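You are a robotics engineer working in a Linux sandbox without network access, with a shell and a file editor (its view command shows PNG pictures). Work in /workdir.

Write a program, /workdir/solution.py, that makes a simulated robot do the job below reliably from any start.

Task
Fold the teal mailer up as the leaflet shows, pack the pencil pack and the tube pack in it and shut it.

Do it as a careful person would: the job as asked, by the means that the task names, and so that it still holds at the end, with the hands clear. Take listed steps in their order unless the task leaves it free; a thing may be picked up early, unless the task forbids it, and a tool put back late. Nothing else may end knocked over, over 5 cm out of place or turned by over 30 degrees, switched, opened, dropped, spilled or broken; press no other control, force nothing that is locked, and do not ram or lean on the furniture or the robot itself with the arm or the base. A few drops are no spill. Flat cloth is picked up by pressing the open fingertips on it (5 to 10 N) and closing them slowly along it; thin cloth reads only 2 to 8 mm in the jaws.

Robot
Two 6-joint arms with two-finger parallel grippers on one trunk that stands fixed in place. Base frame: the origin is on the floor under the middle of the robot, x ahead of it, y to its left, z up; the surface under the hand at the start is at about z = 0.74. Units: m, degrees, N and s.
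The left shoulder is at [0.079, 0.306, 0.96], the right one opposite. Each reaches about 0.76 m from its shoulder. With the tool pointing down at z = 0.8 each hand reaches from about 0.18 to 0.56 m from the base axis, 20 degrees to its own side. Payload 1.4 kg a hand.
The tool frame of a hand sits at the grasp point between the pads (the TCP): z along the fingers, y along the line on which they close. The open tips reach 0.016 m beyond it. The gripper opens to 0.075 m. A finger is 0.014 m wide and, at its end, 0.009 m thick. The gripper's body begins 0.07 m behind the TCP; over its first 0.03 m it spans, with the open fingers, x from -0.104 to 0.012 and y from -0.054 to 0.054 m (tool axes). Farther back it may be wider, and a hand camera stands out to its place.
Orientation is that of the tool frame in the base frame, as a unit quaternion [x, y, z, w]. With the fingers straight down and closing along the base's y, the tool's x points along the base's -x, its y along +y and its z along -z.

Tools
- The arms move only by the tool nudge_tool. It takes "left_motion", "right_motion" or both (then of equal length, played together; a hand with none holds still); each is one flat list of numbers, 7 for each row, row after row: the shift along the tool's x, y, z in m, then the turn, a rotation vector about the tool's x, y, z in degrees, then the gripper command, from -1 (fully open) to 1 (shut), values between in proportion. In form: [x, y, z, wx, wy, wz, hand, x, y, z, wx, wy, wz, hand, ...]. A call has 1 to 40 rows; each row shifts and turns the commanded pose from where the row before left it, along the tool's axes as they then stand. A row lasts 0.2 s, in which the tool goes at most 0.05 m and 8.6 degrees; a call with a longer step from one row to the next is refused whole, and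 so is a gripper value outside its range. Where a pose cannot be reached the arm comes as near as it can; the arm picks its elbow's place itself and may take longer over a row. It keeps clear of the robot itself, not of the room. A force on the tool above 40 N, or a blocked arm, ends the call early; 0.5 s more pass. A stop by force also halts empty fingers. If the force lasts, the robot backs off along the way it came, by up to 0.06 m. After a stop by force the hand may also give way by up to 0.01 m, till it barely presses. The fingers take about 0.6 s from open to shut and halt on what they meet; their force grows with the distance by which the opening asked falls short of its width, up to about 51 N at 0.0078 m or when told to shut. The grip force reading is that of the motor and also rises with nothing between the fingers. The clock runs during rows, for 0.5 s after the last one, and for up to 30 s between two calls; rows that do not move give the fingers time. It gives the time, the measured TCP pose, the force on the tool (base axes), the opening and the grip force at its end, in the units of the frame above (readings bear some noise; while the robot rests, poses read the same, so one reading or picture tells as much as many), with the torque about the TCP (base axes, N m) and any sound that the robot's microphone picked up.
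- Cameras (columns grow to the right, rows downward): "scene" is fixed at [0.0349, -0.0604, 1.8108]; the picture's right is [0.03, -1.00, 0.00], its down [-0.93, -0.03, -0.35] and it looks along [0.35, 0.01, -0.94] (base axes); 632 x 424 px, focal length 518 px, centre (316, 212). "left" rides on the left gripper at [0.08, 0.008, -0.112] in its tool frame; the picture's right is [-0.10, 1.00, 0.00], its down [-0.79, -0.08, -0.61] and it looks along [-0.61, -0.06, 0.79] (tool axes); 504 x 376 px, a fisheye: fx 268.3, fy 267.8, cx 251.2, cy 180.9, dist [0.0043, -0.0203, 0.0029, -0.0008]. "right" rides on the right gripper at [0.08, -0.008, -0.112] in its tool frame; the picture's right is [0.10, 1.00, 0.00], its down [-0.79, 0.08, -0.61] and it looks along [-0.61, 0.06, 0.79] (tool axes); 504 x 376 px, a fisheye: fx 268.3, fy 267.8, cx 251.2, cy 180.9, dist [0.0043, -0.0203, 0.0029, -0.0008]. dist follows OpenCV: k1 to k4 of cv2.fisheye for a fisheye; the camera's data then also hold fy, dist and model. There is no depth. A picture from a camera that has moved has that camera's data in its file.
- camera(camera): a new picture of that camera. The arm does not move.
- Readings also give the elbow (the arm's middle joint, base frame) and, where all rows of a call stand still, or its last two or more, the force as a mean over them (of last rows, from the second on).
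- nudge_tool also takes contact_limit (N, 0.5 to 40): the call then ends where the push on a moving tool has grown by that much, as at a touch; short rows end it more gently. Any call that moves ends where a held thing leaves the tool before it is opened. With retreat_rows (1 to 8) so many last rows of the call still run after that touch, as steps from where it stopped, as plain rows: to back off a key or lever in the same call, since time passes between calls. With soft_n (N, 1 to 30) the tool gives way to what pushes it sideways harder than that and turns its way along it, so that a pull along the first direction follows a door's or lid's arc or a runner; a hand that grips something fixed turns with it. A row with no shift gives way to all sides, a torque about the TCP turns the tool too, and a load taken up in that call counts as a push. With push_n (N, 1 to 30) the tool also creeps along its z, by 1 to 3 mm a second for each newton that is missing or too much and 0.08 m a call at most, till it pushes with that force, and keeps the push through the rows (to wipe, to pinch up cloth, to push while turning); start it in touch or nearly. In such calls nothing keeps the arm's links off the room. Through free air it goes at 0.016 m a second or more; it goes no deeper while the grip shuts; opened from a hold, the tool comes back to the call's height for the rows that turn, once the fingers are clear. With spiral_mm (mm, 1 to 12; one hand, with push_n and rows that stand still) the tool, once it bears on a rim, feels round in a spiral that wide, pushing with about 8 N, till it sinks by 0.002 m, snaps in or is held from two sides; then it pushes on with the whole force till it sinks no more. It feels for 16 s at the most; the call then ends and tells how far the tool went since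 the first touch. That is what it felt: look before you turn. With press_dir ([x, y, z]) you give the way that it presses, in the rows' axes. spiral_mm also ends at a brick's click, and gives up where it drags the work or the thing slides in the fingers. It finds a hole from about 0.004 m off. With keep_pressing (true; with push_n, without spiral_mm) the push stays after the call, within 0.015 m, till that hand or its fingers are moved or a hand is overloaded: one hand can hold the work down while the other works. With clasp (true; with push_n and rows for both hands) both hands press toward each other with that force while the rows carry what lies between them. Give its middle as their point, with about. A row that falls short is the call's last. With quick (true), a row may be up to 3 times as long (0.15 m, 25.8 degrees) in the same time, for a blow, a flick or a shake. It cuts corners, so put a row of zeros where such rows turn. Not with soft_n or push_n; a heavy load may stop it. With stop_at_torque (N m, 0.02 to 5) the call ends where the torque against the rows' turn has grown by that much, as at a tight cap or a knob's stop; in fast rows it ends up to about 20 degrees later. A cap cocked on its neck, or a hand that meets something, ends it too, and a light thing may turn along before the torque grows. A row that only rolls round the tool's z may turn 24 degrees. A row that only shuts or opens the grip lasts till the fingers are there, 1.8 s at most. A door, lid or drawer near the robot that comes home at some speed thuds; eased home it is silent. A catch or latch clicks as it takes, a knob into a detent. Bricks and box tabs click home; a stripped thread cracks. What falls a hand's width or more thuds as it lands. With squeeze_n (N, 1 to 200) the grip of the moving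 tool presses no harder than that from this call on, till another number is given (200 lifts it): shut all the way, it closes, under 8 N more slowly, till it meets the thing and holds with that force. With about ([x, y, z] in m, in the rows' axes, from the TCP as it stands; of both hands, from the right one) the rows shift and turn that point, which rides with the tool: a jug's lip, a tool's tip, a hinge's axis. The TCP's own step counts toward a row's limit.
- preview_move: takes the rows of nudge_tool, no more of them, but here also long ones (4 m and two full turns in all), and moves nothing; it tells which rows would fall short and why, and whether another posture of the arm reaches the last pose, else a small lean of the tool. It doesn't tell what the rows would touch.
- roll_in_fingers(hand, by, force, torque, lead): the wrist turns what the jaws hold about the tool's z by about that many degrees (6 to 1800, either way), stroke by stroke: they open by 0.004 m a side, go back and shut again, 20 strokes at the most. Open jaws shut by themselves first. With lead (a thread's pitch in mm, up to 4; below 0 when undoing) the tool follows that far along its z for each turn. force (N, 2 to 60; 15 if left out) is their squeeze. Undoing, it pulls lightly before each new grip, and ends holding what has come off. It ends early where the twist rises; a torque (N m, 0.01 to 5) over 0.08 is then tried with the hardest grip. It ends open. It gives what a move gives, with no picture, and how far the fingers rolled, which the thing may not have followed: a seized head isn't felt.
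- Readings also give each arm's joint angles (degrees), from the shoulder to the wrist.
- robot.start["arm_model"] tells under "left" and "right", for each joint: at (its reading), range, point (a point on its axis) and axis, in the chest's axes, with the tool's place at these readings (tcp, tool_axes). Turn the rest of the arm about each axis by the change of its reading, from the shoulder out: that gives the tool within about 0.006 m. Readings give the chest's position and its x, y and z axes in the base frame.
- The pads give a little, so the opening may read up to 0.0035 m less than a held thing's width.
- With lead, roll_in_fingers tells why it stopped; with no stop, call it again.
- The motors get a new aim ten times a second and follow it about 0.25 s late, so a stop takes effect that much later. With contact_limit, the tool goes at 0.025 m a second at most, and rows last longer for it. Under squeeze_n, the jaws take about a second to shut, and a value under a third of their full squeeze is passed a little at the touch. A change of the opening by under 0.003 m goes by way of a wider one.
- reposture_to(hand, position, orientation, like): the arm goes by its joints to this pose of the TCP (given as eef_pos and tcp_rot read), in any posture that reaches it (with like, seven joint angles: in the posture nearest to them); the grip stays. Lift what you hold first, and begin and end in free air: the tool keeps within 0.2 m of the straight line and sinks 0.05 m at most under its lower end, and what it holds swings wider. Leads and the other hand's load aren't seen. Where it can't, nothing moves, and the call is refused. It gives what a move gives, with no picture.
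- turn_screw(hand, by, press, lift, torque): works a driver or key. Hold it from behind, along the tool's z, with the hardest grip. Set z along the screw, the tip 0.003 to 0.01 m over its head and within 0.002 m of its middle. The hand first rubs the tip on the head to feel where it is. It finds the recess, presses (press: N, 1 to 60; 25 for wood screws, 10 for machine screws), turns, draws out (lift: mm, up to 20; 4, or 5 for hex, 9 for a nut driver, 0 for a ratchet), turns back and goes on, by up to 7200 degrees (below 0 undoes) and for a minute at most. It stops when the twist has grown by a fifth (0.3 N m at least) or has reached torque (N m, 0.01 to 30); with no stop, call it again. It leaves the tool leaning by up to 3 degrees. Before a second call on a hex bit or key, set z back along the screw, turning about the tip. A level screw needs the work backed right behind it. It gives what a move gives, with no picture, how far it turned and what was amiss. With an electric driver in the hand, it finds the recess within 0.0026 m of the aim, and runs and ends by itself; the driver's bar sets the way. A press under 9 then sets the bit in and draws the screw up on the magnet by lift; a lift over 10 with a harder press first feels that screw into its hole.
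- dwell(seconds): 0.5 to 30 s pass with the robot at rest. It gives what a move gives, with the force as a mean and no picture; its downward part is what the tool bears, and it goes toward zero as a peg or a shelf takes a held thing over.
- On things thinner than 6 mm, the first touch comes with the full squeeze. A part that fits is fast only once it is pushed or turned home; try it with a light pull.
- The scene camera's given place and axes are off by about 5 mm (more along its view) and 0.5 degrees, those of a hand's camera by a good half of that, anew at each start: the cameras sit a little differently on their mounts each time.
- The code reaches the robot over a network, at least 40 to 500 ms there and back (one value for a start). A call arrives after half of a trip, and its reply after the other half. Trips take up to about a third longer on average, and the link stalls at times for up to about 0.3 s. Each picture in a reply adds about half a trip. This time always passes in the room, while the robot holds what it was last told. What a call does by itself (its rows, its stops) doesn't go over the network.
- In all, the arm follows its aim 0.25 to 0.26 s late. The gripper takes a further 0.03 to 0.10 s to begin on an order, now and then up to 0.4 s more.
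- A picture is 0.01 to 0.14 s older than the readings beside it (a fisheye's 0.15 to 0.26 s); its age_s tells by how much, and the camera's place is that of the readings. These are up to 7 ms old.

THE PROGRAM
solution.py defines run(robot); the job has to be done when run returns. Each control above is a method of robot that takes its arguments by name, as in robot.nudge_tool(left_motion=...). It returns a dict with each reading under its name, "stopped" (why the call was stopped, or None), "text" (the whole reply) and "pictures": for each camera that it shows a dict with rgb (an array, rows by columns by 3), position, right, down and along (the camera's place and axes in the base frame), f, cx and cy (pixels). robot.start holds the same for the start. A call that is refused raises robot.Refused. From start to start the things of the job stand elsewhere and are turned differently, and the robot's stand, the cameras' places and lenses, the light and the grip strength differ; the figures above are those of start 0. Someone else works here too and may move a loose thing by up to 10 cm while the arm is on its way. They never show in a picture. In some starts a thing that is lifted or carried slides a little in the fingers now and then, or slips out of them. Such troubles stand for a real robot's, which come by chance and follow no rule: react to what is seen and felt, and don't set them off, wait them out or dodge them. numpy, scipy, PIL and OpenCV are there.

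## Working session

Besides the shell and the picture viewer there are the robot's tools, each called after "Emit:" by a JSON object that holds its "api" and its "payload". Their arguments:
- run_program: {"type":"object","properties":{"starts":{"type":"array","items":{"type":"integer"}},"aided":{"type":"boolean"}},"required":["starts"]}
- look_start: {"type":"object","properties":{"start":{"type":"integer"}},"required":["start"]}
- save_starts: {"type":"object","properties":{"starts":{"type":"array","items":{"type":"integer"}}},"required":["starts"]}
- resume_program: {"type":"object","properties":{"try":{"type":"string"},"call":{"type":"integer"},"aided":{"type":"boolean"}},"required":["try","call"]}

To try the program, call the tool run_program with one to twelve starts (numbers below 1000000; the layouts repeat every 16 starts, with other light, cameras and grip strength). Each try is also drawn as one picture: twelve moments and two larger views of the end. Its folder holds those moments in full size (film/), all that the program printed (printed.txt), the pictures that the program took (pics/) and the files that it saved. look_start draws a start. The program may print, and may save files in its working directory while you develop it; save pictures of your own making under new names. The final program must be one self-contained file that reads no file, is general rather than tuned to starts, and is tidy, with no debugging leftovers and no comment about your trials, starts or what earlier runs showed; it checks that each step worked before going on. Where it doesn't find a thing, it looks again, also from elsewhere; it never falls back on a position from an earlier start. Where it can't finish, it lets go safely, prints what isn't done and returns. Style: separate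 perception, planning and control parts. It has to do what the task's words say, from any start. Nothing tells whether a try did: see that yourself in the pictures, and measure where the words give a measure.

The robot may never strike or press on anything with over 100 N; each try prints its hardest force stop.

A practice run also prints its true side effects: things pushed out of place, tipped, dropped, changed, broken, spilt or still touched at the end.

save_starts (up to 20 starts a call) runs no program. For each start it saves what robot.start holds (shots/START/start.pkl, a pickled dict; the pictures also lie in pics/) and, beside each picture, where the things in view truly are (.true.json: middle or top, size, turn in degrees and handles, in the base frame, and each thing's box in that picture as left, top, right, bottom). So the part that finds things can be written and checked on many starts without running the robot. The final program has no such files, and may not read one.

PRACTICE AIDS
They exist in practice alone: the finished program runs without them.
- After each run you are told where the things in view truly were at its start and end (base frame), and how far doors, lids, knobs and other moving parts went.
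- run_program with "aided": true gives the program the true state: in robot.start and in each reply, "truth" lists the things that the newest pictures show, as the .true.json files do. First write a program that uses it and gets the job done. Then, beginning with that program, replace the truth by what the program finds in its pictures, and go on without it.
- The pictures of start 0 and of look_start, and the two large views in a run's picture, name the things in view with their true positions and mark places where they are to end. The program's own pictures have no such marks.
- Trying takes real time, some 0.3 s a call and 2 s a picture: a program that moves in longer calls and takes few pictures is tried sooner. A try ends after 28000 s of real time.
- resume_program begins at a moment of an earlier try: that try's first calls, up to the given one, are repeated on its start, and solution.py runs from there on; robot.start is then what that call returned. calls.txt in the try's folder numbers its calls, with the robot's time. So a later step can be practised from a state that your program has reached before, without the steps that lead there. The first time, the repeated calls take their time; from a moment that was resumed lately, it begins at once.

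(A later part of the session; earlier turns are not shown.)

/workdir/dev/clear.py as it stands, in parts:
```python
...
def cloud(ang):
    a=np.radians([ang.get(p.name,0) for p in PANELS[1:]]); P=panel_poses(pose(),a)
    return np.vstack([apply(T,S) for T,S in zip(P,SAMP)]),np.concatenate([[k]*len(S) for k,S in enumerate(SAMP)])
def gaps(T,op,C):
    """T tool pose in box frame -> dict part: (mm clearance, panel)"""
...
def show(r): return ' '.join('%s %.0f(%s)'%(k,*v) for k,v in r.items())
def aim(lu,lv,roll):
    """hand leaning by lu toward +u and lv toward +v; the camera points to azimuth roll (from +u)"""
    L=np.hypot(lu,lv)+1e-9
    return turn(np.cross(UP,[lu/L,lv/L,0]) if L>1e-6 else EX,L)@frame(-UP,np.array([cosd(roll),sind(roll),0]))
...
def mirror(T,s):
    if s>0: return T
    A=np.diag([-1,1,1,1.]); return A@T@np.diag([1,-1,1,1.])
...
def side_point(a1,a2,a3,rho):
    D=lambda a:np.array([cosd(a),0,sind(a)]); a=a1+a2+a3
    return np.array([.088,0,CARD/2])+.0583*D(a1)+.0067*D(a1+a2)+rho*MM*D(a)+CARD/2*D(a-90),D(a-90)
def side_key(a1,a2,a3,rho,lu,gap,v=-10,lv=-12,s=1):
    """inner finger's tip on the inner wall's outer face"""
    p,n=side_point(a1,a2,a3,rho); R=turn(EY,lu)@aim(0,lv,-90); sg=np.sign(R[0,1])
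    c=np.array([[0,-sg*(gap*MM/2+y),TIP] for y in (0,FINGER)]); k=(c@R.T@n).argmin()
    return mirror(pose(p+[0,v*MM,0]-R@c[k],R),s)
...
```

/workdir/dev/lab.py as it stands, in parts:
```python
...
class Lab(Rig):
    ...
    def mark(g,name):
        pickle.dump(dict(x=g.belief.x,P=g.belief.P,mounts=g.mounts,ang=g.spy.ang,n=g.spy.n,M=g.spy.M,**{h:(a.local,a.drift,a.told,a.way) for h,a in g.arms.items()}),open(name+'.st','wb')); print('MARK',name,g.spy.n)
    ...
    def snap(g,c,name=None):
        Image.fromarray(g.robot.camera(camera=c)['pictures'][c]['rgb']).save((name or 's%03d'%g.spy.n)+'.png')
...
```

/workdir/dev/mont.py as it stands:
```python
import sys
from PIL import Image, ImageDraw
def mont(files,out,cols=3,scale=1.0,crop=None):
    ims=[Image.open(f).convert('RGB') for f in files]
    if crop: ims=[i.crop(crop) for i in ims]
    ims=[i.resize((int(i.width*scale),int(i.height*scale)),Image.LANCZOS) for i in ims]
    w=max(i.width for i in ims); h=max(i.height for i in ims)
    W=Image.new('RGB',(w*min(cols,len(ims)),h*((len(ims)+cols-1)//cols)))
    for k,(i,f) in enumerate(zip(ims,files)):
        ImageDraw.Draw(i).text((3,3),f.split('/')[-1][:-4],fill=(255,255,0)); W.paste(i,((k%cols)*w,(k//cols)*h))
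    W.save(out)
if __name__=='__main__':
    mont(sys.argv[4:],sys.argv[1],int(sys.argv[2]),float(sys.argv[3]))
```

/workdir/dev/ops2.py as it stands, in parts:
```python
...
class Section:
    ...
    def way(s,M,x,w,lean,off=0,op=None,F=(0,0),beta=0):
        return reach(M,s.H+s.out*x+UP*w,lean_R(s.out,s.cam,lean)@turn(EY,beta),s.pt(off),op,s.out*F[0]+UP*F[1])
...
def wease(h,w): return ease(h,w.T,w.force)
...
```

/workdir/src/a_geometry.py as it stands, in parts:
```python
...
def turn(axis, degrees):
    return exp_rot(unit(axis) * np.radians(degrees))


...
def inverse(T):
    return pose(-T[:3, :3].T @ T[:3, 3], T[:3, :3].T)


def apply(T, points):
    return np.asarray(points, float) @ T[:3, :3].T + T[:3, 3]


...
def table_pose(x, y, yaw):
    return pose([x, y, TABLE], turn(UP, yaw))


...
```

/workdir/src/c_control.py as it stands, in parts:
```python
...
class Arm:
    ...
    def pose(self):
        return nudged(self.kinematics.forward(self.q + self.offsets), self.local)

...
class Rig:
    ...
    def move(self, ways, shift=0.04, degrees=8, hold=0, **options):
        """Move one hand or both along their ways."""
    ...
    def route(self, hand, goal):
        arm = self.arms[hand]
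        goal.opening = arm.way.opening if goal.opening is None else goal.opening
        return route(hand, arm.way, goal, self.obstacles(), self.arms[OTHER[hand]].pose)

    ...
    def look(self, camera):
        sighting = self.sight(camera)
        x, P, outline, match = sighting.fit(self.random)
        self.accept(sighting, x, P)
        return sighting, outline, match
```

```bash
cd /workdir; cat src/b_perception.py; cat runs/050_start11/printed.txt | cut -c1-260
```

```text
from a_geometry import *
# ======================================================================================
# Perception
# ======================================================================================


class Picture:
    """A picture with its camera model and the colour channels that the fits use."""

    def __init__(self, data):
        self.rgb = np.asarray(data["rgb"])
        left, _, right = np.linalg.svd(np.column_stack([data["right"], data["down"], data["along"]]))
        self.given = pose(data["position"], left @ right)
        self.focal = np.array([data["f"], data.get("fy", data["f"])], float)
        self.centre = np.array([data["cx"], data["cy"]], float)
        self.dist = np.array(data["dist"]) if data.get("model") == "fisheye" else None
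        colour = cv2.GaussianBlur(self.rgb.astype(np.float32), (0, 0), 0.6)
        self.grey = colour.mean(2)
        self.shade = np.log(self.grey + 12)
        cyan = (colour[..., 1] + colour[..., 2]) / 2
        self.chroma = cyan - colour[..., 0]
        self.teal = self.chroma / (cyan + 12)

    def _stretch(self, t):
        k, t2 = self.dist, t * t
        return 1 + t2 * (k[0] + t2 * (k[1] + t2 * (k[2] + t2 * k[3])))

    def project(self, T, points):
        X = (np.asarray(points, float) - T[:3, 3]) @ T[:3, :3]
        if self.dist is None:
            return X[..., :2] / np.maximum(X[..., 2:], 1e-3) * self.focal + self.centre
        r = np.linalg.norm(X[..., :2], axis=-1, keepdims=True) + 1e-12
        t = np.minimum(np.arctan2(r, X[..., 2:]), 1.7)
        return X[..., :2] / r * t * self._stretch(t) * self.focal + self.centre

    def rays(self, T, pixels):
        m = (np.asarray(pixels, float) - self.centre) / self.focal
        if self.dist is None:
            return unit(np.concatenate([m, np.ones(m.shape[:-1] + (1,))], -1)) @ T[:3, :3].T
        t = d = np.linalg.norm(m, axis=-1, keepdims=True) + 1e-12
        for _ in range(8):
            t = d / self._stretch(t)
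        return np.concatenate([m / d * np.sin(t), np.cos(t)], -1) @ T[:3, :3].T

    def on_level(self, T, pixels, height):
        rays = self.rays(T, pixels)
        return T[:3, 3] + rays * (height - T[2, 3]) / np.minimum(rays[..., 2:], -1e-3)

    @staticmethod
    def read(channel, pixels, outside=0.0):
        return map_coordinates(channel, [pixels[..., 1], pixels[..., 0]], order=1, cval=outside)


def nominal_mount(hand):
    s = SIDE[hand]
    return pose([0.0803, s * 0.0078, -0.1116], frame([-0.6091, -s * 0.0598, 0.7908], np.array([-s * 0.0977, 0.9952, 0])))


def find_mount(picture, hand):
    """Where the camera sits on its gripper, from the outline of the open fingers."""
    outlines = (([[5, 3.33, 18.57], [5, 8.37, -9.78], [5, 27.06, -55]], (8, 8), 1),
                ([[-2.85, 0, 18.57], [-40.74, 2.28, -20], [-60.83, 4.41, -40]], (8, 4), -1),
                ([[4, 0, 18.57], [4, 3.33, 18.57]], (2,), 1))
    points, tangents = [], []
    for s in (1, -1):
        for corners, counts, sense in outlines:
            corners = np.array(corners, float)
            for a, b, count in zip(corners[:-1], corners[1:], counts):
                for t in np.arange(1, count + 1) / (count + 1):
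                    points.append((a + (b - a) * t + [0, 37.5, 0]) * [MM, s * MM, MM])
                    tangents.append(unit((b - a) * sense * s * [1, s, 1]))
    points, tangents = np.array(points), np.array(tangents)
    scale = np.array([3 * MM] * 3 + [np.radians(0.25)] * 3)
    nominal, x = nominal_mount(hand), np.zeros(6)
    for reach in (14, 10, 6, 3, 3):
        T = nudged(nominal, x * scale)
        pixels = picture.project(T, points)
        normals = unit((picture.project(T, points + tangents * MM) - pixels)[:, ::-1] * [1, -1])
        t = np.arange(-reach - 1, reach + 1.01, 0.25)
        profile = picture.read(picture.grey, pixels[:, None] + t[:, None] * normals[:, None])
        rise = profile[:, 8:] - profile[:, :-8]
        best, top = rise.argmax(1), rise.max(1)
        good = (top > 25) & (best > 0) & (best < rise.shape[1] - 1)
        weight = np.maximum(rise - 0.6 * top[:, None], 0) * (abs(np.arange(rise.shape[1]) - best[:, None]) < 8)
        found = pixels + normals * ((weight @ t[4:-4]) / (weight.sum(1) + 1e-9))[:, None]

        def misfit(y):
            gaps = ((picture.project(nudged(nominal, y * scale), points) - found) * normals).sum(1)
            return np.concatenate([gaps * good / 0.3, y])

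        x = least_squares(misfit, x, loss="soft_l1", f_scale=2).x
    return nudged(nominal, x * scale)


def gripper_solids(opening):
    """Convex pieces of a gripper in its tool frame, each as its corner points."""
    finger = np.array([[6, 0, 19], [6, 4, 19], [-5, 0, 19], [-5, 4, 19], [6, 28, -57], [6, 0, -57], [0, 28, -72], [0, 0, -72],
                       [-42, 0, -20], [-42, 10, -20], [-100, 0, -52], [-100, 22, -57]]) * MM
    body = np.array([[x, y, z] for x in (-104, 8) for y in (-52, 52) for z in (-70, -100)]) * MM
    return [(finger + [0, opening / 2, 0]) * [1, s, 1] for s in (1, -1)] + [body]


def robot_mask(picture, camera, arms, own=None):
    """True where the picture is clear of the robot. arms: hand -> (joint angles, tool pose, opening)."""
    hidden = np.zeros(picture.grey.shape, np.uint8)
    for hand, (q, tool, opening) in arms.items():
        drawn = np.zeros_like(hidden)
        for solid in gripper_solids(opening):
            corners = apply(tool, solid)
            filled = np.concatenate([corners, ((corners[:, None] + corners) / 2).reshape(-1, 3)])
            filled = filled[(filled - camera[:3, 3]) @ camera[:3, 2] > -0.01]
            if len(filled) > 2:
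                cv2.fillConvexPoly(drawn, cv2.convexHull(np.round(picture.project(camera, filled)).astype(np.int32)), 1)
        joints = KINEMATICS[hand].chain(q)[1]
        rods = [(joints[5], apply(tool, [-0.044, 0, -0.1]), 0.045), (joints[3], joints[5], 0.05)]
        if hand != own:
            rods += [(joints[1], joints[2], 0.05), (joints[2], joints[3], 0.05),
                     (apply(tool, [0, 0, -0.11]), apply(tool, [0.085, 0, -0.118]), 0.025)]
        for a, b, radius in rods:
            for p in np.linspace(a, b, 10):
                away = p - camera[:3, 3]
                if away @ camera[:3, 2] > 0.02:
                    size = picture.focal[0] * np.arcsin(min(radius / np.linalg.norm(away), 1.0))
                    cv2.circle(drawn, tuple(int(c) for c in picture.project(camera, p)), int(size), 1, -1)
        grow = 7 if hand == own or own is None else 21
        hidden |= cv2.dilate(drawn, np.ones((grow, grow), np.uint8))
    if picture.dist is not None:
        rows, columns = np.indices(hidden.shape)
        hidden[np.hypot(columns - picture.centre[0], rows - picture.centre[1]) > 268] = 1
    hidden[:3], hidden[-3:], hidden[:, :3], hidden[:, -3:] = 1, 1, 1, 1
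    return hidden == 0


def _outline_samples():
    rows = []
    for k, panel in enumerate(PANELS):
        for side, (a, b) in enumerate(zip(panel.outline, np.roll(panel.outline, -1, 0))):
            count = max(1, int(np.linalg.norm(b - a) / (4 * MM)))
            for t in (np.arange(count) + 0.5) / count:
                p = a + (b - a) * t
                beyond = p + panel.normals[side] * MM
                joined = [j for j, other in enumerate(PANELS) if side in panel.creases and j != k
                          and (PARENT[j] == k or PARENT[k] == j) and other.contains(beyond)]
                if not (panel.name == "front" and abs(p[0]) < 12 * MM and p[1] < -0.1):
                    rows.append((k, p, panel.along[side], panel.normals[side], joined[0] if joined else -1))
    return [np.array(column) for column in zip(*rows)]


EDGE_PANEL, EDGE_POINT, EDGE_ALONG, EDGE_NORMAL, EDGE_JOINED = _outline_samples()


def cast(poses, eye, rays):
    """For rays from the eye, the distance to each panel's near face (infinite where it is missed)."""
    depth = np.full((len(rays), len(PANELS)), np.inf)
    for k, (panel, T) in enumerate(zip(PANELS, poses)):
        origin, local = (eye - T[:3, 3]) @ T[:3, :3], rays @ T[:3, :3]
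        t = (np.sign(origin[2]) * CARD / 2 - origin[2]) / (local[:, 2] + 1e-12)
        hit = (t > 0) & panel.contains(origin + t[:, None] * local)
        depth[hit, k] = t[hit]
    return depth


class Outline:
    """The borders of the mailer's teal faces that a camera should see."""

    def __init__(self, picture, camera, poses, clear):
        eye = camera[:3, 3]
        facing = ((eye - poses[:, :3, 3]) * poses[:, :3, 2]).sum(1)
        R, sense = poses[EDGE_PANEL, :3, :3], np.sign(facing)[EDGE_PANEL]
        points = np.einsum("nij,nj->ni", R, EDGE_POINT + np.outer(sense, UP) * CARD / 2) + poses[EDGE_PANEL, :3, 3]
        pixels = picture.project(camera, points)
        outward = picture.project(camera, points + np.einsum("nij,nj->ni", R, EDGE_NORMAL) * MM) - pixels
        along = picture.project(camera, points + np.einsum("nij,nj->ni", R, EDGE_ALONG) * MM) - pixels
        normals = unit(along[:, ::-1] * [1, -1])
        spread = (outward * normals).sum(1)
        normals *= np.sign(spread)[:, None]
        rows = np.arange(len(points))
        inside = cast(poses, eye, picture.rays(camera, pixels - 2 * normals))
        beyond = cast(poses, eye, picture.rays(camera, pixels + 3 * normals))
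        own = inside[rows, EDGE_PANEL]
        open_air = np.isinf(beyond.min(1))
        crease = EDGE_JOINED >= 0
        covered = beyond.min(1) < np.linalg.norm(points - eye, axis=1) - 6 * MM
        keep = np.isfinite(own) & (own <= inside.min(1) + 1e-4) & ~covered & (abs(spread) > 0.05)
        keep &= open_air | ~crease & (beyond.min(1) > own + 8 * MM)
        free = clear.astype(np.float32)
        keep &= (picture.read(free, pixels - 2 * normals) > 0.99) & (picture.read(free, pixels + 2 * normals) > 0.99)
        self.panel, self.points, self.pixels = EDGE_PANEL[keep], points[keep], pixels[keep]
        self.normals, self.open_air, self.crease = normals[keep], open_air[keep], crease[keep]
        self.weight = np.minimum(np.linalg.norm(along[keep], axis=1), 1.0) * np.where(self.crease, 0.4, 1.0)
        moved = picture.project(camera, self.points[:, None] + np.eye(3) * 1e-5) - self.pixels[:, None]
        self.gain = np.einsum("nij,nj->ni", moved, self.normals) / 1e-5

    def response(self, picture, clear, reach):
        """How much each place on each border's normal looks like the end of a teal face."""
        t = np.arange(-reach - 3, reach + 3.01, 0.5)
        line = self.pixels[:, None] + t[:, None] * self.normals[:, None]
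        teal, chroma, shade = (picture.read(c, line) for c in (picture.teal, picture.chroma, picture.shade))
        free = picture.read(clear.astype(np.float32), line)[:, 6:-6] > 0.99
        inner, outer = teal[:, 2:-10], np.minimum(teal[:, 8:-4], teal[:, 11:-1])
        fall = (chroma[:, 4:-8] - chroma[:, 8:-4]) / (np.maximum(chroma[:, 2:-10], 0) + 8)
        ends = np.clip(fall, 0, 1) * np.clip((inner - outer) / 0.25, 0, 1)
        step = np.clip(abs(shade[:, 4:-8] - shade[:, 8:-4]) * 1.5, 0, 0.5) * ~self.open_air[:, None]
        strength = np.maximum(ends, step) * np.clip((np.minimum(inner, teal[:, :-12]) - 0.15) / 0.1, 0, 1)
        return t[6:-6], strength * free


class Belief:
    """Gaussian belief about the mailer's place and creases, and the errors of arms and scene camera."""

    PLACE, ANGLES, SCENE, SIZE = slice(0, 6), slice(6, 22), slice(34, 40), 46
    JOINTS = {"left": slice(22, 28), "right": slice(28, 34)}
    LOCAL = slice(40, 46)
    LOCAL_SPREAD = np.array([2.5 * MM] * 3 + [np.radians(0.5)] * 3)

    def __init__(self):
        self.x = np.zeros(self.SIZE)
        spread = np.zeros(self.SIZE)
        spread[self.PLACE] = [0.02, 0.02, 0.3 * MM, 0.002, 0.002, 0.1]
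        spread[self.ANGLES] = np.radians(0.3)
        spread[22:34] = np.radians([1, 1.5, 1.5, 2, 1.5, 1.5] * 2)
        spread[self.SCENE] = [5 * MM, 5 * MM, 10 * MM] + [np.radians(0.5)] * 3
        spread[self.LOCAL] = self.LOCAL_SPREAD
        self.P = np.diag(spread ** 2)

    def place(self, x=None):
        p = (self.x if x is None else x)[self.PLACE]
        return pose(p[:3] + [0, 0, TABLE], exp_rot([p[3], p[4], 0]) @ exp_rot([0, 0, p[5]]))

    def angle(self, name):
        return float(np.degrees(self.x[self.ANGLES][INDEX[name] - 1]))

    def _loosen(self, k, value, spread):
        self.x[k] = value
        self.P[k, :], self.P[:, k] = 0, 0
        self.P[k, k] = spread ** 2

    def expect_angle(self, name, degrees, spread):
        self._loosen(self.ANGLES.start + INDEX[name] - 1, np.radians(degrees), np.radians(spread))

    def expect_place(self, M, shift, degrees):
        values = (M[0, 3], M[1, 3], 0, 0, 0, np.radians(yaw_of(M)))
        for k, spread in enumerate((shift, shift, 0.3 * MM, 0.004, 0.004, np.radians(degrees))):
            self._loosen(k, values[k], spread)

    def disturb(self, shift, degrees):
        for k, spread in ((0, shift), (1, shift), (5, np.radians(degrees))):
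            self.P[k, k] += spread ** 2

    def tool(self, hand, q, x=None):
        x = self.x if x is None else x
        return nudged(KINEMATICS[hand].forward(q + x[self.JOINTS[hand]]), x[self.LOCAL])


class Sighting:
    """One picture, explained by the belief's state."""

    def __init__(self, belief, picture, arms, hand=None, mount=None):
        self.belief, self.picture, self.hand, self.mount = belief, picture, hand, mount
        self.q = arms[hand][0] if hand else None
        for k, spread in zip(range(belief.LOCAL.start, belief.SIZE), belief.LOCAL_SPREAD):
            belief._loosen(k, 0.0, spread)
        seen = {h: (q + belief.x[belief.JOINTS[h]], belief.tool(h, q), opening) for h, (q, opening) in arms.items()}
        self.clear = robot_mask(picture, self.camera(belief.x), seen, hand)

    def camera(self, x):
        if self.hand:
            return self.belief.tool(self.hand, self.q, x) @ self.mount
        return nudged(self.picture.given, x[Belief.SCENE])

    def outline(self, x):
        """The visible borders at state x, and how far each moves across itself per unit of the state."""
        b, camera = self.belief, self.camera(x)
        poses = panel_poses(b.place(x), x[b.ANGLES])
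        o = Outline(self.picture, camera, poses, self.clear)

        def about(origin):
            return np.hstack([o.gain, np.cross(o.points - origin, o.gain)])

        J = np.zeros((len(o.points), b.SIZE))
        J[:, b.PLACE] = about(b.place(x)[:3, 3])
        for k, panel in enumerate(PANELS[1:], 1):
            moment = np.cross(o.points - apply(poses[k], panel.hinge), o.gain)
            J[:, b.ANGLES.start + k - 1] = moment @ (poses[k][:3, :3] @ panel.axis) * CARRIED[o.panel, k - 1]
        if self.hand:
            J[:, b.LOCAL] = -about(b.tool(self.hand, self.q, x)[:3, 3])
            J[:, b.JOINTS[self.hand]] = J[:, b.LOCAL] @ KINEMATICS[self.hand].jacobian(self.q + x[b.JOINTS[self.hand]])
        else:
            J[:, b.SCENE] = -about(camera[:3, 3])
        return o, J

    def search(self, x, random, trials=150):
        """The best of many guesses, each built by trusting a few edges in turn."""
        o, J = self.outline(x)
        if len(J) < 10:
            return x
        P0 = self.belief.P
        reach = float(np.clip(np.ceil(2.5 * np.sqrt(((J @ P0) * J).sum(1).max())), 4, 70))
        t, strength = o.response(self.picture, self.clear, reach)
        peaks = strength * (strength >= np.roll(strength, 1, 1)) * (strength >= np.roll(strength, -1, 1)) * (strength > 0.2)
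        wide = cv2.GaussianBlur(cv2.dilate(np.minimum(strength * 2, 1).astype(np.float32), np.ones((1, 3))), (9, 1), 2)
        rows, best, best_score = np.arange(len(J)), x, -np.inf
        information = np.linalg.inv(P0)
        for _ in range(trials):
            d, P = self.belief.x - x, P0.copy()
            for _ in range(14):
                variance = ((J @ P) * J).sum(1) + 1
                i = random.choice(len(J), p=np.minimum(variance, 30) / np.minimum(variance, 30).sum())
                odds = peaks[i] * np.exp(-0.5 * (t - J[i] @ d) ** 2 / variance[i])
                if random.random() * (odds.sum() + 0.03) < odds.sum():
                    gain = P @ J[i] / variance[i]
                    d = d + gain * (random.choice(t, p=odds / odds.sum()) - J[i] @ d)
                    P -= np.outer(gain, gain) * variance[i]
            column = np.clip(np.round((J @ d - t[0]) * 2).astype(int), 0, len(t) - 1)
            off = x + d - self.belief.x
            score = wide[rows, column] @ o.weight - 0.5 * off @ information @ off
            if score > best_score:
                best, best_score = x + d, score
        return best

    def refine(self, x, widths=(4, 3, 2, 1.5, 1, 1)):
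        """Pull the borders onto the nearest edges; gives the state, its covariance and each border's match."""
        information = np.linalg.inv(self.belief.P)
        for width in widths:
            o, J = self.outline(x)
            t, strength = o.response(self.picture, self.clear, 3 * width + 1)
            best = (strength * np.exp(-0.5 * (t / (1.5 * width)) ** 2)).argmax(1)
            top = strength[np.arange(len(J)), best]
            near = np.maximum(strength - 0.6 * top[:, None], 0) * (abs(t - t[best][:, None]) <= 1.5)
            gap = near @ t / (near.sum(1) + 1e-9)
            found = np.clip(top * 4 - 0.4, 0, 1)
            d = np.zeros(len(x))
            for _ in range(3):
                match = found / (1 + ((gap - J @ d) / width) ** 2)
                w = match * o.weight / 1.5 ** 2
                A = information + J.T @ (J * w[:, None])
                d = np.linalg.solve(A, J.T @ (w * gap) + information @ (self.belief.x - x))
            x = x + d
        return x, np.linalg.inv(A), o, match

    def fit(self, random):
        x = self.refine(self.search(self.belief.x, random), (4, 3))[0]
        return self.refine(self.search(x, random, 60))
   look right 170 0.81 local [1 -1 0] [-0.1 -0.1  0.1]
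72 clamped t154 [382 -37 -180]tilt1 back=84 back ear+=-42 back ear-=-42 front=87 front ear+=-2 front ear-=-2 lid=-44 tuck=11* |R[31 -52 36] e[0 -0 -1] F[-2 -1 1] w2 g51
73 bend 90 lean 1 t160 [403 5 -91]tilt2 back=84 back ear+=-42 back ear-=-42 front=88 front ear+=-2 front ear-=-2 lid=-44 tuck=11* |R[34 -51 38] e[-2 3 -0] F[-1 1 -1] w2 g51
75 astride t163 [403 5 -91] back=83 back ear+=-42 back ear-=-42 front=78 front ear+=-2 front ear-=-2 lid=-44 tuck=11* |R[59 -54 7] e[1 -2 -3] F[0 -1 1] w36 g0
77 hold t166 [401 6 -91] back=82 back ear+=-42 back ear-=-42 front=89 front ear+=-2 front ear-=-2 lid=-45 tuck=11* |R[60 -50 5] e[1 -0 -1] F[-2 -0 12] w2 g51
MARK canon 77
   look left 196 0.86 local [2 -4 2] [ 0.5  0.1 -0.1]
80 at t172 [401 5 -91] back=85 back ear+=-42 back ear-=-44 front=90 front ear+=-2 front ear-=-2* lid=-45* |L[-106 97 17] e[-5 4 -3] F[-1 4 -2] w0 g34
81 mid t175 [401 6 -90] back=91 back ear+=-42 back ear-=47 front=90 front ear+=-2 front ear-=-2 lid=-45* |L[-108 37 19] e[-0 5 -1] F[-1 4 -1] w0 g34
82 back 100 t176 [401 6 -90] back=93 back ear+=-42 back ear-=92 front=90 front ear+=-2 front ear-=-2 lid=-45* |L[-89 29 21] e[-1 8 1] F[-0 2 -1] w0 g34
83 back 135 t177 [402 5 -91] back=93 back ear+=-42 back ear-=123 front=90 front ear+=-1 front ear-=-2 lid=-45* |L[-76 30 21] e[-6 8 1] F[-2 2 0] w0 g33
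84 back 160 t178 [404 3 -93] back=89 back ear+=-42 back ear-=128 front=90 front ear+=0 front ear-=-2 lid=-45* |L[-74 32 19] e[-12 6 -2] F[-3 -0 0] w0 g34
85 off t181 [404 3 -92] back=86 back ear+=-42 back ear-=67 front=90 front ear+=0 front ear-=-2 lid=-45* |L[-125 5 76] e[-1 1 -0] F[-0 1 -1] w0 g33
   look left 214 0.89 local [-0 -3 -1] [ 0.1  0.2 -0.3]
88 at t186 [404 4 -92] back=86 back ear+=-42 back ear-=67 front=90 front ear+=0 front ear-=-2 lid=-45* |L[-116 -79 19] e[-0 -1 -1] F[-1 -1 1] w0 g33
89 mid t188 [404 3 -92] back=86 back ear+=-42 back ear-=67 front=90 front ear+=0 front ear-=51 lid=-45* |L[-107 -38 20] e[2 -9 -0] F[-1 -3 1] w0 g34
90 front 100 t189 [404 3 -92] back=86 back ear+=-42 back ear-=67 front=90 front ear+=0 front ear-=96 lid=-45* |L[-89 -29 20] e[1 -10 0] F[-1 -2 -0] w0 g34
91 front 135 t190 [404 3 -92] back=84 back ear+=-42 back ear-=71 front=90 front ear+=0 front ear-=126 lid=-45* |L[-72 -29 19] e[-2 -6 0] F[-2 -1 1] w0 g34
92 front 165 t191 [404 3 -92] back=84 back ear+=-42 back ear-=82 front=90 front ear+=0 front ear-=155 lid=-45* |L[-64 -39 17] e[-6 -6 -1] F[-3 -2 1] w0 g33
93 off t194 [404 3 -92] back=80 back ear+=-42 back ear-=67 front=90 front ear+=0 front ear-=79 lid=-45* |L[-122 -10 74] e[-1 -1 -1] F[1 -2 -2] w0 g34
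MARK ears 94
```

```bash
cd /workdir; ls runs/050_start11 runs/050_start11/film | head -50; ls tmp | tail -30; cat shots/11/pics/000_scene.true.json | head -c 3000
```

```text
runs/050_start11:
calls.txt
canon.st
ears.st
film
film.png
log.pkl
pics
printed.txt
s094.png
solution.py
v071.png
v079.png
v087.png

runs/050_start11/film:
00_143s.png
01_143s.png
02_143s.png
03_154s.png
04_163s.png
05_172s.png
06_172s.png
07_183s.png
08_194s.png
09_194s.png
10_194s.png
11_194s.png
a.png
all0.png
all1.png
b.png
blank.png
body.pkl
body.py
body2.py
body3.py
calib.pkl
calib2.pkl
f.py
leaf.png
m.png
m2.png
o.py
ortho.npy
r.py
t.py
t1.py
{"time_s": 0.0, "things": [{"name": "teal mailer", "centre": [0.42, -0.096, 0.741], "size": [0.176, 0.103, 0.003], "yaw": -115.0, "tilt": 0, "foot_top_z": [0.74, 0.743], "box": [305, 211, 385, 271]}, {"name": "pencil pack", "centre": [0.562, 0.269, 0.748], "size": [0.1, 0.04, 0.017], "yaw": -137.0, "tilt": 0, "foot_top_z": [0.74, 0.757], "box": [173, 187, 214, 224]}, {"name": "teal mailer inside", "top": [0.424, -0.098, 0.743], "size": [0.132, 0.076], "yaw": -115.0}, {"name": "tube pack", "centre": [0.618, -0.369, 0.748], "size": [0.072, 0.038, 0.017], "yaw": 166.0, "tilt": 0, "foot_top_z": [0.74, 0.757], "box": [429, 137, 446, 166]}, {"name": "teal mailer right inner wall", "centre": [0.343, -0.26, 0.741], "handles": [[0.334, -0.279, 0.741]], "moves": "turns", "axis": [-0.9, 0.43, 0.0], "pivot": [0.355, -0.234, 0.741], "now": -0.0, "shut_open": [90.0, 0.0], "box": [401, 240, 433, 283]}, {"name": "teal mailer right wall top", "centre": [0.356, -0.232, 0.741], "moves": "turns", "axis": [-0.9, 0.43, 0.0], "pivot": [0.358, -0.228, 0.741], "now": -0.0, "shut_open": [90.0, 0.0], "box": [398, 239, 411, 277]}, {"name": "teal mailer right outer wall", "centre":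 [0.37, -0.202, 0.741], "moves": "turns", "axis": [-0.9, 0.43, 0.0], "pivot": [0.382, -0.176, 0.741], "now": -0.0, "shut_open": [90.0, 0.0], "box": [375, 231, 409, 278]}, {"name": "teal mailer right back ear", "centre": [0.446, -0.227, 0.741], "handles": [[0.435, -0.241, 0.741]], "moves": "turns", "axis": [-0.9, 0.43, 0.0], "pivot": [0.457, -0.208, 0.741], "now": 0.0, "shut_open": [90.0, 0.0], "box": [385, 210, 407, 234]}, {"name": "teal mailer right front ear", "centre": [0.303, -0.159, 0.741], "handles": [[0.299, -0.176, 0.741]], "moves": "turns", "axis": [-0.9, 0.43, 0.0], "pivot": [0.31, -0.138, 0.741], "now": -0.0, "shut_open": [90.0, 0.0], "box": [367, 272, 391, 295]}, {"name": "teal mailer right lid wing", "centre": [0.523, -0.253, 0.741], "handles": [[0.523, -0.275, 0.741]], "moves": "turns", "axis": [-0.9, 0.43, 0.0], "pivot": [0.53, -0.233, 0.741], "now": 0.0, "shut_open": [90.0, 0.0], "box": [387, 175, 413, 208]}]}
```

View /workdir/start0/pics/000_scene.png

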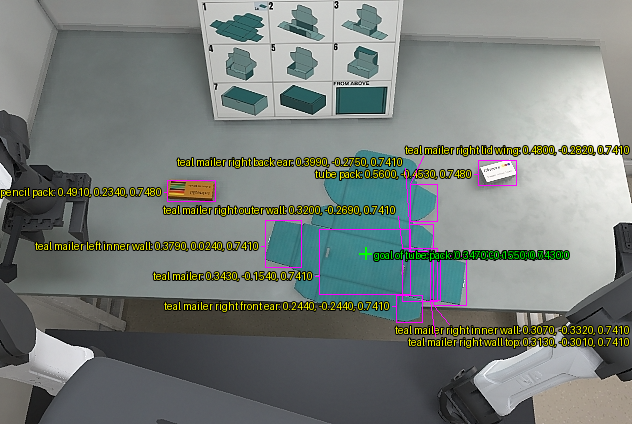

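```bash
cd /workdir; python3 dev/mont.py tmp/m.png 2 1.3 runs/050_start11/s094.png runs/050_start11/film/11_194s.png; ls runs/050_start11/pics
```

```text
098_scene.json
098_scene.png
100_right.json
100_right.png
110_left.json
110_left.png
120_left.json
120_left.png
128_scene.json
128_scene.png
```

View /workdir/tmp/m.png

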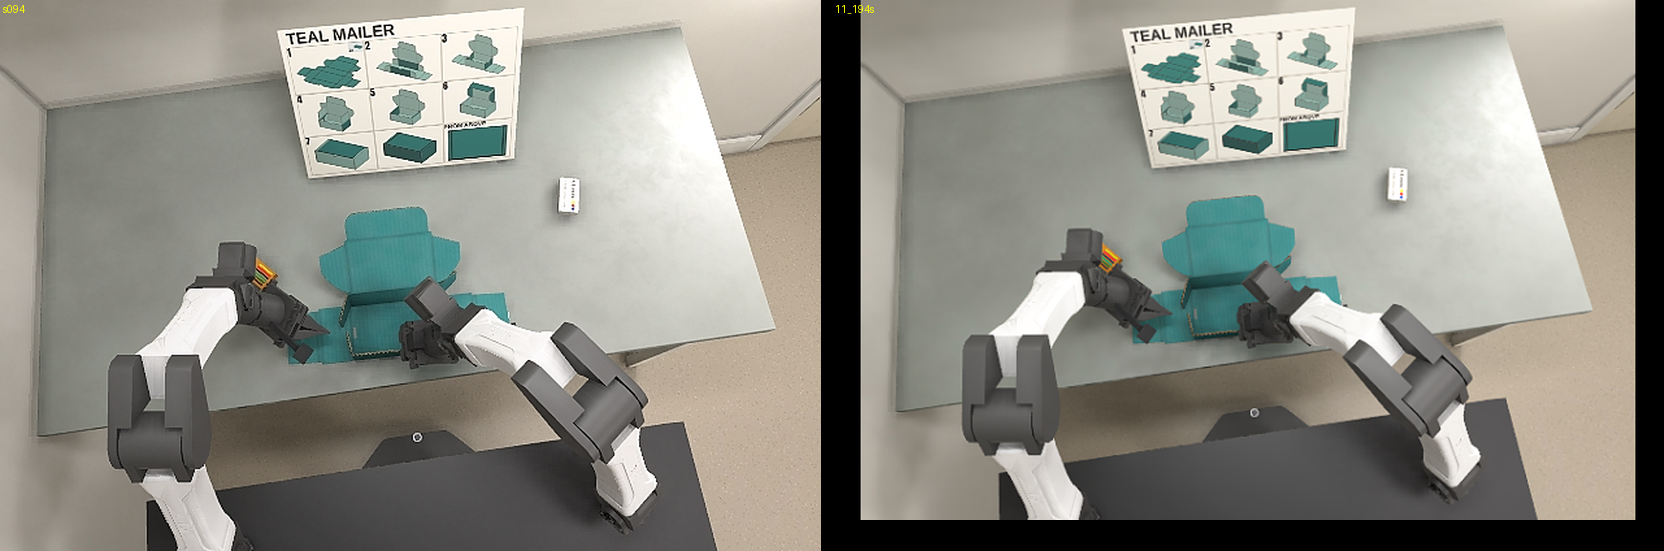

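View /workdir/tmp/leaf.png

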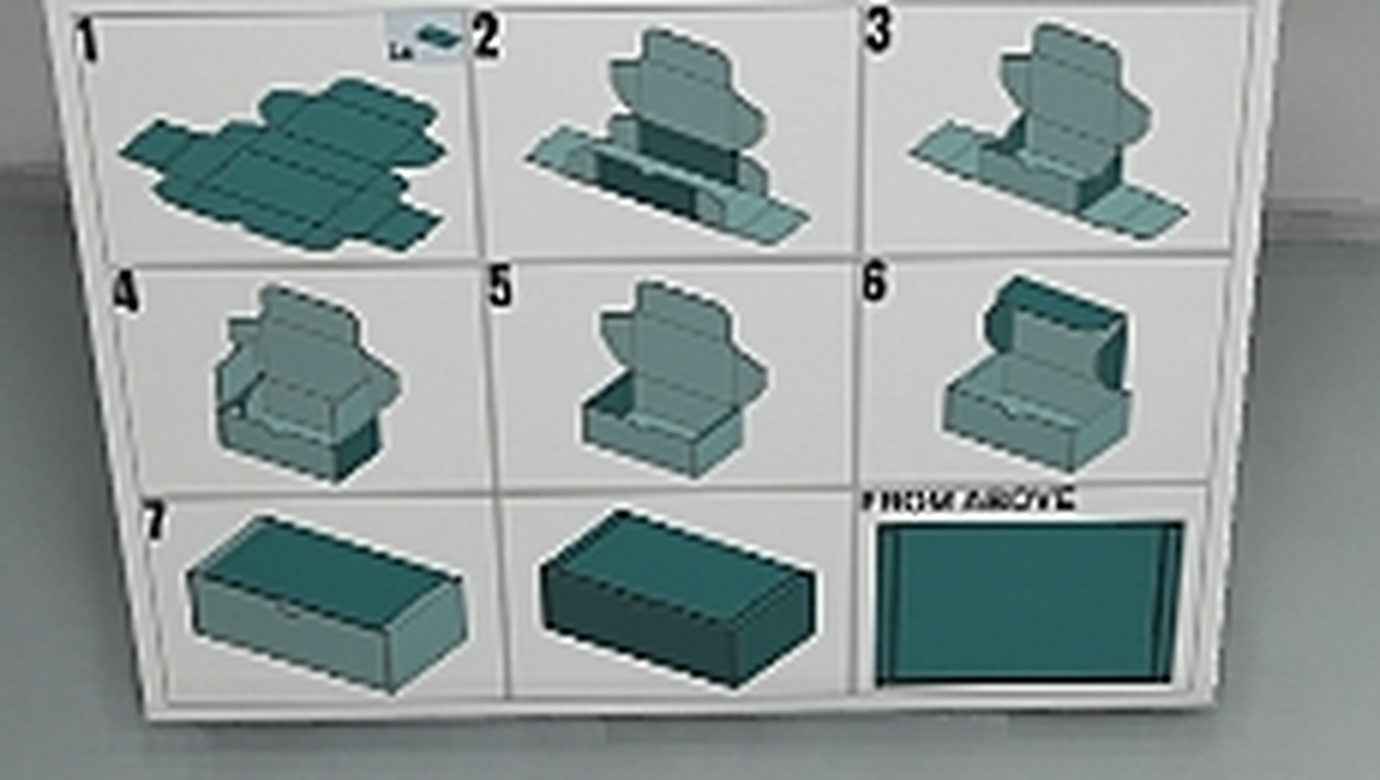

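```bash
cd /workdir; cat >> dev/clear.py <<'EOF'
SIDEK=[(8,5,3,34,42,0,.3),(26,9,5,34,42,0,.6),(45,12,10,33,40,0,.8),(70,21,14,32,38,20,1),(90,33,24,31,35,42,2),(90,45,45,30,35,45,2.5),(90,57,57,30,27,39,3),(90,68,68,30,18,31,3),(90,82,82,30,6,18,2),(90,90,90,30,0,10,0)]
def side_way(M,k,s,v=-10):
    n=side_point(*k[:4])[1]*[s,1,1]; R=mirror(side_key(*k[:6],v=v),s)
    return Way(M@R,k[5]*MM,-k[6]*(M[:3,:3]@n))
def side_tip(M,u,w,s,lu=42,v=-10):
    R=turn(EY,lu)@aim(0,-12,-90); return Way(M@mirror(pose(np.array([u,v,w])*MM-R[:,2]*TIP,R),s),0)
def tilted(M,s,a):
    """box raised on side s about the other floor edge"""
    p=np.array([-s*.088,0,0]); R=turn(EY,-s*a); return M@pose(p-R@p,R)
EOF
cat > solution.py <<'EOF'
import sys; sys.path.insert(0,'/workdir/dev')
from clear import *
def job(g):
    s=-1; h,o='left','right'; only=('ear-','outer-','top-','inner-','back','front')
    M=g.M; held=inverse(M)@g.arms[o].way.T
    g.move({h:g.route(h,side_tip(M,240,60,s))}); g.look(h); M=g.M; held=inverse(M)@g.arms[o].way.T
    g.move({h:side_tip(M,228,14,s)},shift=.015)
    g.move({o:[Way(M@held,0),Way(tilted(M,s,8)@held,0)]},degrees=3); g.st('tilt','lr',only)
    g.move({h:[side_tip(M,194,15,s),side_tip(M,190,20,s)]},shift=.012); g.st('under','l',only)
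    g.move({o:[Way(M@held,0),Way(M@held,0,-UP*10)]},degrees=3); g.st('down','lr',only); g.mark('under')
    for k in SIDEK[1:]:
        g.move({h:side_way(M,k,s)},shift=.012,degrees=4,**(dict(squeeze_n=20,hold=3) if k is SIDEK[-1] else {})); g.st('side %d %d'%k[:2],'l',only)
        if k[1] in (21,57): g.snap('scene')
    g.move({h:Way(g.arms[h].way.T,0)},hold=3); g.st('shut','l',only); g.snap('scene'); g.snap('right'); g.mark('side')
def run(robot): lab(robot,job,'/workdir/runs/050_start11/ears.st')
EOF
python3 - <<'EOF'
import sys; sys.path.insert(0,'/workdir/dev')
from clear import *
M=table_pose(.404,.003,-92)
for k in SIDEK:
    w=side_way(M,k,-1); T=inverse(M)@w.T
    print(k,f0(apply(T,[0,0,TIP])*1e3),'ease %.0f'%wease('left',w),show(gaps(T,k[5]*MM,cloud({'front':90,'back':85,'lid':-45,'front ear-':90,'back ear-':90,'outer-':k[0],'top-':k[1],'inner-':k[2]}))))
EOF
```

```text
(8, 5, 3, 34, 42, 0, 0.3) [-191 -10 14] ease 46 tip -5(inner-) finger -4(inner-) body 38(table) cam 63(table)
(26, 9, 5, 34, 42, 0, 0.6) [-179 -10 46] ease 46 tip -3(inner-) finger -6(inner-) body 55(inner-) cam 83(inner-)
(45, 12, 10, 33, 40, 0, 0.8) [-153 -10 73] ease 49 tip -0(inner-) finger 2(inner-) body 55(inner-) cam 83(inner-)
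(70, 21, 14, 32, 38, 20, 1) [-115 -10 83] ease 53 tip -0(inner-) finger 7(inner-) body 64(inner-) cam 92(inner-)
(90, 33, 24, 31, 35, 42, 2) [-76 -10 72] ease 58 tip -1(inner-) finger 7(top-) body 54(wing-) cam 104(wing-)
(90, 45, 45, 30, 35, 45, 2.5) [-72 -10 53] ease 57 tip 0(inner-) finger 5(outer-) body 36(wing-) cam 89(top-)
(90, 57, 57, 30, 27, 39, 3) [-72 -10 44] ease 60 tip -0(outer-) finger 5(outer-) body 32(wing-) cam 82(outer-)
(90, 68, 68, 30, 18, 31, 3) [-75 -10 37] ease 64 tip 1(inner-) finger 2(outer-) body 31(wing-) cam 78(outer-)
(90, 82, 82, 30, 6, 18, 2) [-81 -10 31] ease 59 tip 0(inner-) finger 1(outer-) body 33(wing-) cam 75(outer-)
(90, 90, 90, 30, 0, 10, 0) [-85 -10 30] ease 56 tip 0(inner-) finger 0(inner-) body 34(wing-) cam 74(outer-)
```

Emit:
{"api": "resume_program", "payload": {"try": "050_start11", "call": 94, "aided": true}}

```text
start 11: the program ran to its end; ended at 221 s after 20 calls; force stops 0; side effects: mailer is still touched; mailer front is still touched; mailer right front ear is still touched; mailer left side is still touched; mailer left inner is still touched; picture: runs/051_start11/film.png
truly, at the start (base frame, m): teal mailer middle [0.42, -0.096, 0.741], turned -115.0 degrees; pencil pack middle [0.562, 0.269, 0.748], turned -137.0 degrees; teal mailer inside top [0.424, -0.098, 0.743], turned -115.0 degrees; tube pack middle [0.618, -0.369, 0.748], turned 166.0 degrees; teal mailer right inner wall middle [0.343, -0.26, 0.741], turned to -0.0 degrees (shut 90.0, open 0.0); teal mailer right wall top middle [0.356, -0.232, 0.741], turned to -0.0 degrees (shut 90.0, open 0.0); teal mailer right outer wall middle [0.37, -0.202, 0.741], turned to -0.0 degrees (shut 90.0, open 0.0); teal mailer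 right back ear middle [0.446, -0.227, 0.741], turned to 0.0 degrees (shut 90.0, open 0.0); teal mailer right front ear middle [0.303, -0.159, 0.741], turned to -0.0 degrees (shut 90.0, open 0.0); teal mailer right lid wing middle [0.523, -0.253, 0.741], turned to 0.0 degrees (shut 90.0, open 0.0)
truly, at the end (base frame, m): teal mailer middle [0.405, 0.003, 0.742], turned -91.0 degrees; pencil pack middle [0.562, 0.27, 0.748], turned -138.0 degrees; teal mailer inside top [0.409, 0.003, 0.743], turned -91.0 degrees; tube pack middle [0.618, -0.369, 0.748], turned 166.0 degrees; teal mailer left inner wall middle [0.407, 0.085, 0.774], turned to 110.8 degrees (shut 90.0, open 0.0); teal mailer left wall top middle [0.407, 0.088, 0.801], turned to 69.2 degrees (shut 90.0, open 0.0); teal mailer left outer wall middle [0.407, 0.091, 0.771], turned to 90.0 degrees (shut 90.0, open 0.0); teal mailer left front ear middle [0.377, 0.089, 0.769], turned to 89.5 degrees (shut 90.0, open 0.0); teal mailer right front ear middle [0.35, -0.103, 0.769], turned to -0.1 degrees (shut 90.0, open 0.0); teal mailer left back ear middle [0.44, 0.087, 0.772], turned to 89.5 degrees (shut 90.0, open 0.0); teal mailer front wall middle [0.353, 0.004, 0.77], turned to 89.4 degrees (shut 90.0, open 0.0); teal mailer right outer wall middle [0.402, -0.114, 0.742], turned to 0.9 degrees (shut 90.0, open 0.0); teal mailer right wall top middle [0.401, -0.147, 0.743], turned to 1.2 degrees (shut 90.0, open 0.0); teal mailer back wall middle [0.461, 0.002, 0.77], turned to 81.3 degrees (shut 90.0, open 0.0); teal mailer left lid wing middle [0.508, 0.099, 0.829], turned to 0.9 degrees (shut 90.0, open 0.0); teal mailer right back ear middle [0.472, -0.101, 0.767], turned to -38.7 degrees (shut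 90.0, open 0.0)
truly, parts that move: teal mailer right inner wall turns from 90 (shut) to 0 (open) degrees: -0 at the start, -0 to 0.4 on the way, 0.4 at the end; teal mailer right wall top turns from 90 (shut) to 0 (open) degrees: -0 at the start, -0 to 3.9 on the way, 1.2 at the end; teal mailer right outer wall turns from 90 (shut) to 0 (open) degrees: -0 at the start, -1.5 to 2.9 on the way, 0.9 at the end; teal mailer right back ear turns from 90 (shut) to 0 (open) degrees: 0 at the start, -42.6 to 0 on the way, -38.7 at the end; teal mailer right front ear turns from 90 (shut) to 0 (open) degrees: -0 at the start, -2 to -0 on the way, -0.1 at the end; teal mailer right lid wing turns from 90 (shut) to 0 (open) degrees: 0 at the start, 0 to 1.2 on the way, 1.1 at the end; teal mailer tuck flap turns from 90 (shut) to 0 (open) degrees: 11 at the start, 11 to 11 on the way, 11 at the end; teal mailer lid turns from 90 (shut) to 0 (open) degrees: -42.2 at the start, -45.4 to -42.2 on the way, -45.4 at the end
   look left 337 0.94 local [1 -4 1] [-0.1  0.2  0.1]
98 tilt t201 [403 2 -91]tilt7 back=81 back ear+=-40 back ear-=67 front=89 front ear+=-0 front ear-=79 inner-=0 outer-=0 top-=0 |L[-230 -6 14] e[-1 -1 0] F[0 1 1] w0 g34 |R[57 -50 15] e[1 2 4] F[-2 -1 4] w2 g51
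99 under t203 [404 1 -92]tilt7 back=81 back ear+=-40 back ear-=67 front=89 front ear+=-0 front ear-=79 inner-=0 outer-=1 top-=0 |L[-200 -9 16] e[-8 1 -4] F[-3 0 -0] w0 g33
100 down t205 [404 3 -91] back=81 back ear+=-39 back ear-=67 front=90 front ear+=-0 front ear-=79 inner-=6 outer-=11 top-=7 |L[-196 -8 16] e[-5 -1 -4] F[-1 2 -0] w0 g34 |R[57 -52 6] e[1 1 -1] F[2 1 10] w2 g52
MARK under 100
101 side 26 9 t206 [404 3 -91] back=81 back ear+=-39 back ear-=67 front=90 front ear+=-0 front ear-=79 inner-=10 outer-=21 top-=11 |L[-182 -8 43] e[-3 -1 -4] F[-2 2 -3] w0 g33
102 side 45 12 t208 [405 3 -91] back=79 back ear+=-39 back ear-=68 front=89 front ear+=-0 front ear-=83 inner-=11 outer-=33 top-=21 |L[-160 -9 68] e[-7 -0 -5] F[-1 -1 -2] w0 g34
103 side 70 21 t209 [405 3 -91] back=80 back ear+=-39 back ear-=85 front=89 front ear+=-0 front ear-=88 inner-=7 outer-=73 top-=16 |L[-114 -7 86] e[2 2 2] F[-1 1 0] w20 g0
105 side 90 33 t211 [405 3 -91] back=80 back ear+=-39 back ear-=90 front=89 front ear+=-0 front ear-=90 inner-=13 outer-=90 top-=38 |L[-79 -9 70] e[-3 1 -1] F[-3 -1 2] w42 g0
106 side 90 45 t213 [405 3 -91] back=80 back ear+=-39 back ear-=90 front=89 front ear+=-0 front ear-=90 inner-=22 outer-=90 top-=64 |L[-73 -9 54] e[-1 1 1] F[-2 0 4] w45 g1
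107 side 90 57 t214 [405 3 -91] back=80 back ear+=-39 back ear-=90 front=89 front ear+=-0 front ear-=90 inner-=49 outer-=90 top-=68 |L[-73 -9 46] e[-1 1 2] F[-1 -2 3] w39 g1
109 side 90 68 t216 [405 3 -91] back=81 back ear+=-39 back ear-=90 front=89 front ear+=-0 front ear-=90 inner-=78 outer-=90 top-=70 |L[-77 -9 38] e[-2 1 1] F[-0 -2 3] w31 g1
110 side 90 82 t217 [405 3 -91] back=81 back ear+=-39 back ear-=89 front=89 front ear+=-0 front ear-=89 inner-=101 outer-=89 top-=69 |L[-79 -9 33] e[2 1 2] F[0 -1 1] w18 g1
111 side 90 90 t219 [405 3 -91] back=81 back ear+=-39 back ear-=90 front=89 front ear+=-0 front ear-=90 inner-=107 outer-=90 top-=70 |L[-78 -10 33] e[7 -0 3] F[-1 -3 0] w10 g1
112 shut t220 [405 3 -91] back=81 back ear+=-39 back ear-=90 front=89 front ear+=-0 front ear-=90 inner-=110 outer-=90 top-=69 |L[-78 -9 32] e[7 0 3] F[-0 -1 1] w9 g22
MARK side 114
```

```bash
cd /workdir; tail -22 runs/051_start11/calls.txt | cut -c1-200; ls runs/051_start11; python3 dev/mont.py tmp/m.png 2 1.2 runs/051_start11/s1*.png
```

```text
93 193.6 s nudge_tool
94 193.7 s camera
95 196.5 s nudge_tool
96 196.7 s camera
97 199.2 s nudge_tool
98 201.1 s nudge_tool
99 202.6 s nudge_tool
100 204.7 s nudge_tool
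101 206.0 s nudge_tool
102 207.6 s nudge_tool
103 209.1 s nudge_tool
104 209.3 s camera
105 211.1 s nudge_tool
106 212.7 s nudge_tool
107 213.8 s nudge_tool
108 214.0 s camera
109 215.6 s nudge_tool
110 216.9 s nudge_tool
111 218.6 s nudge_tool
112 220.3 s nudge_tool
113 220.5 s camera
114 221.0 s camera
calls.txt
film
film.png
log.pkl
pics
printed.txt
s104.png
s108.png
s113.png
s114.png
side.st
solution.py
under.st
v096.png
```

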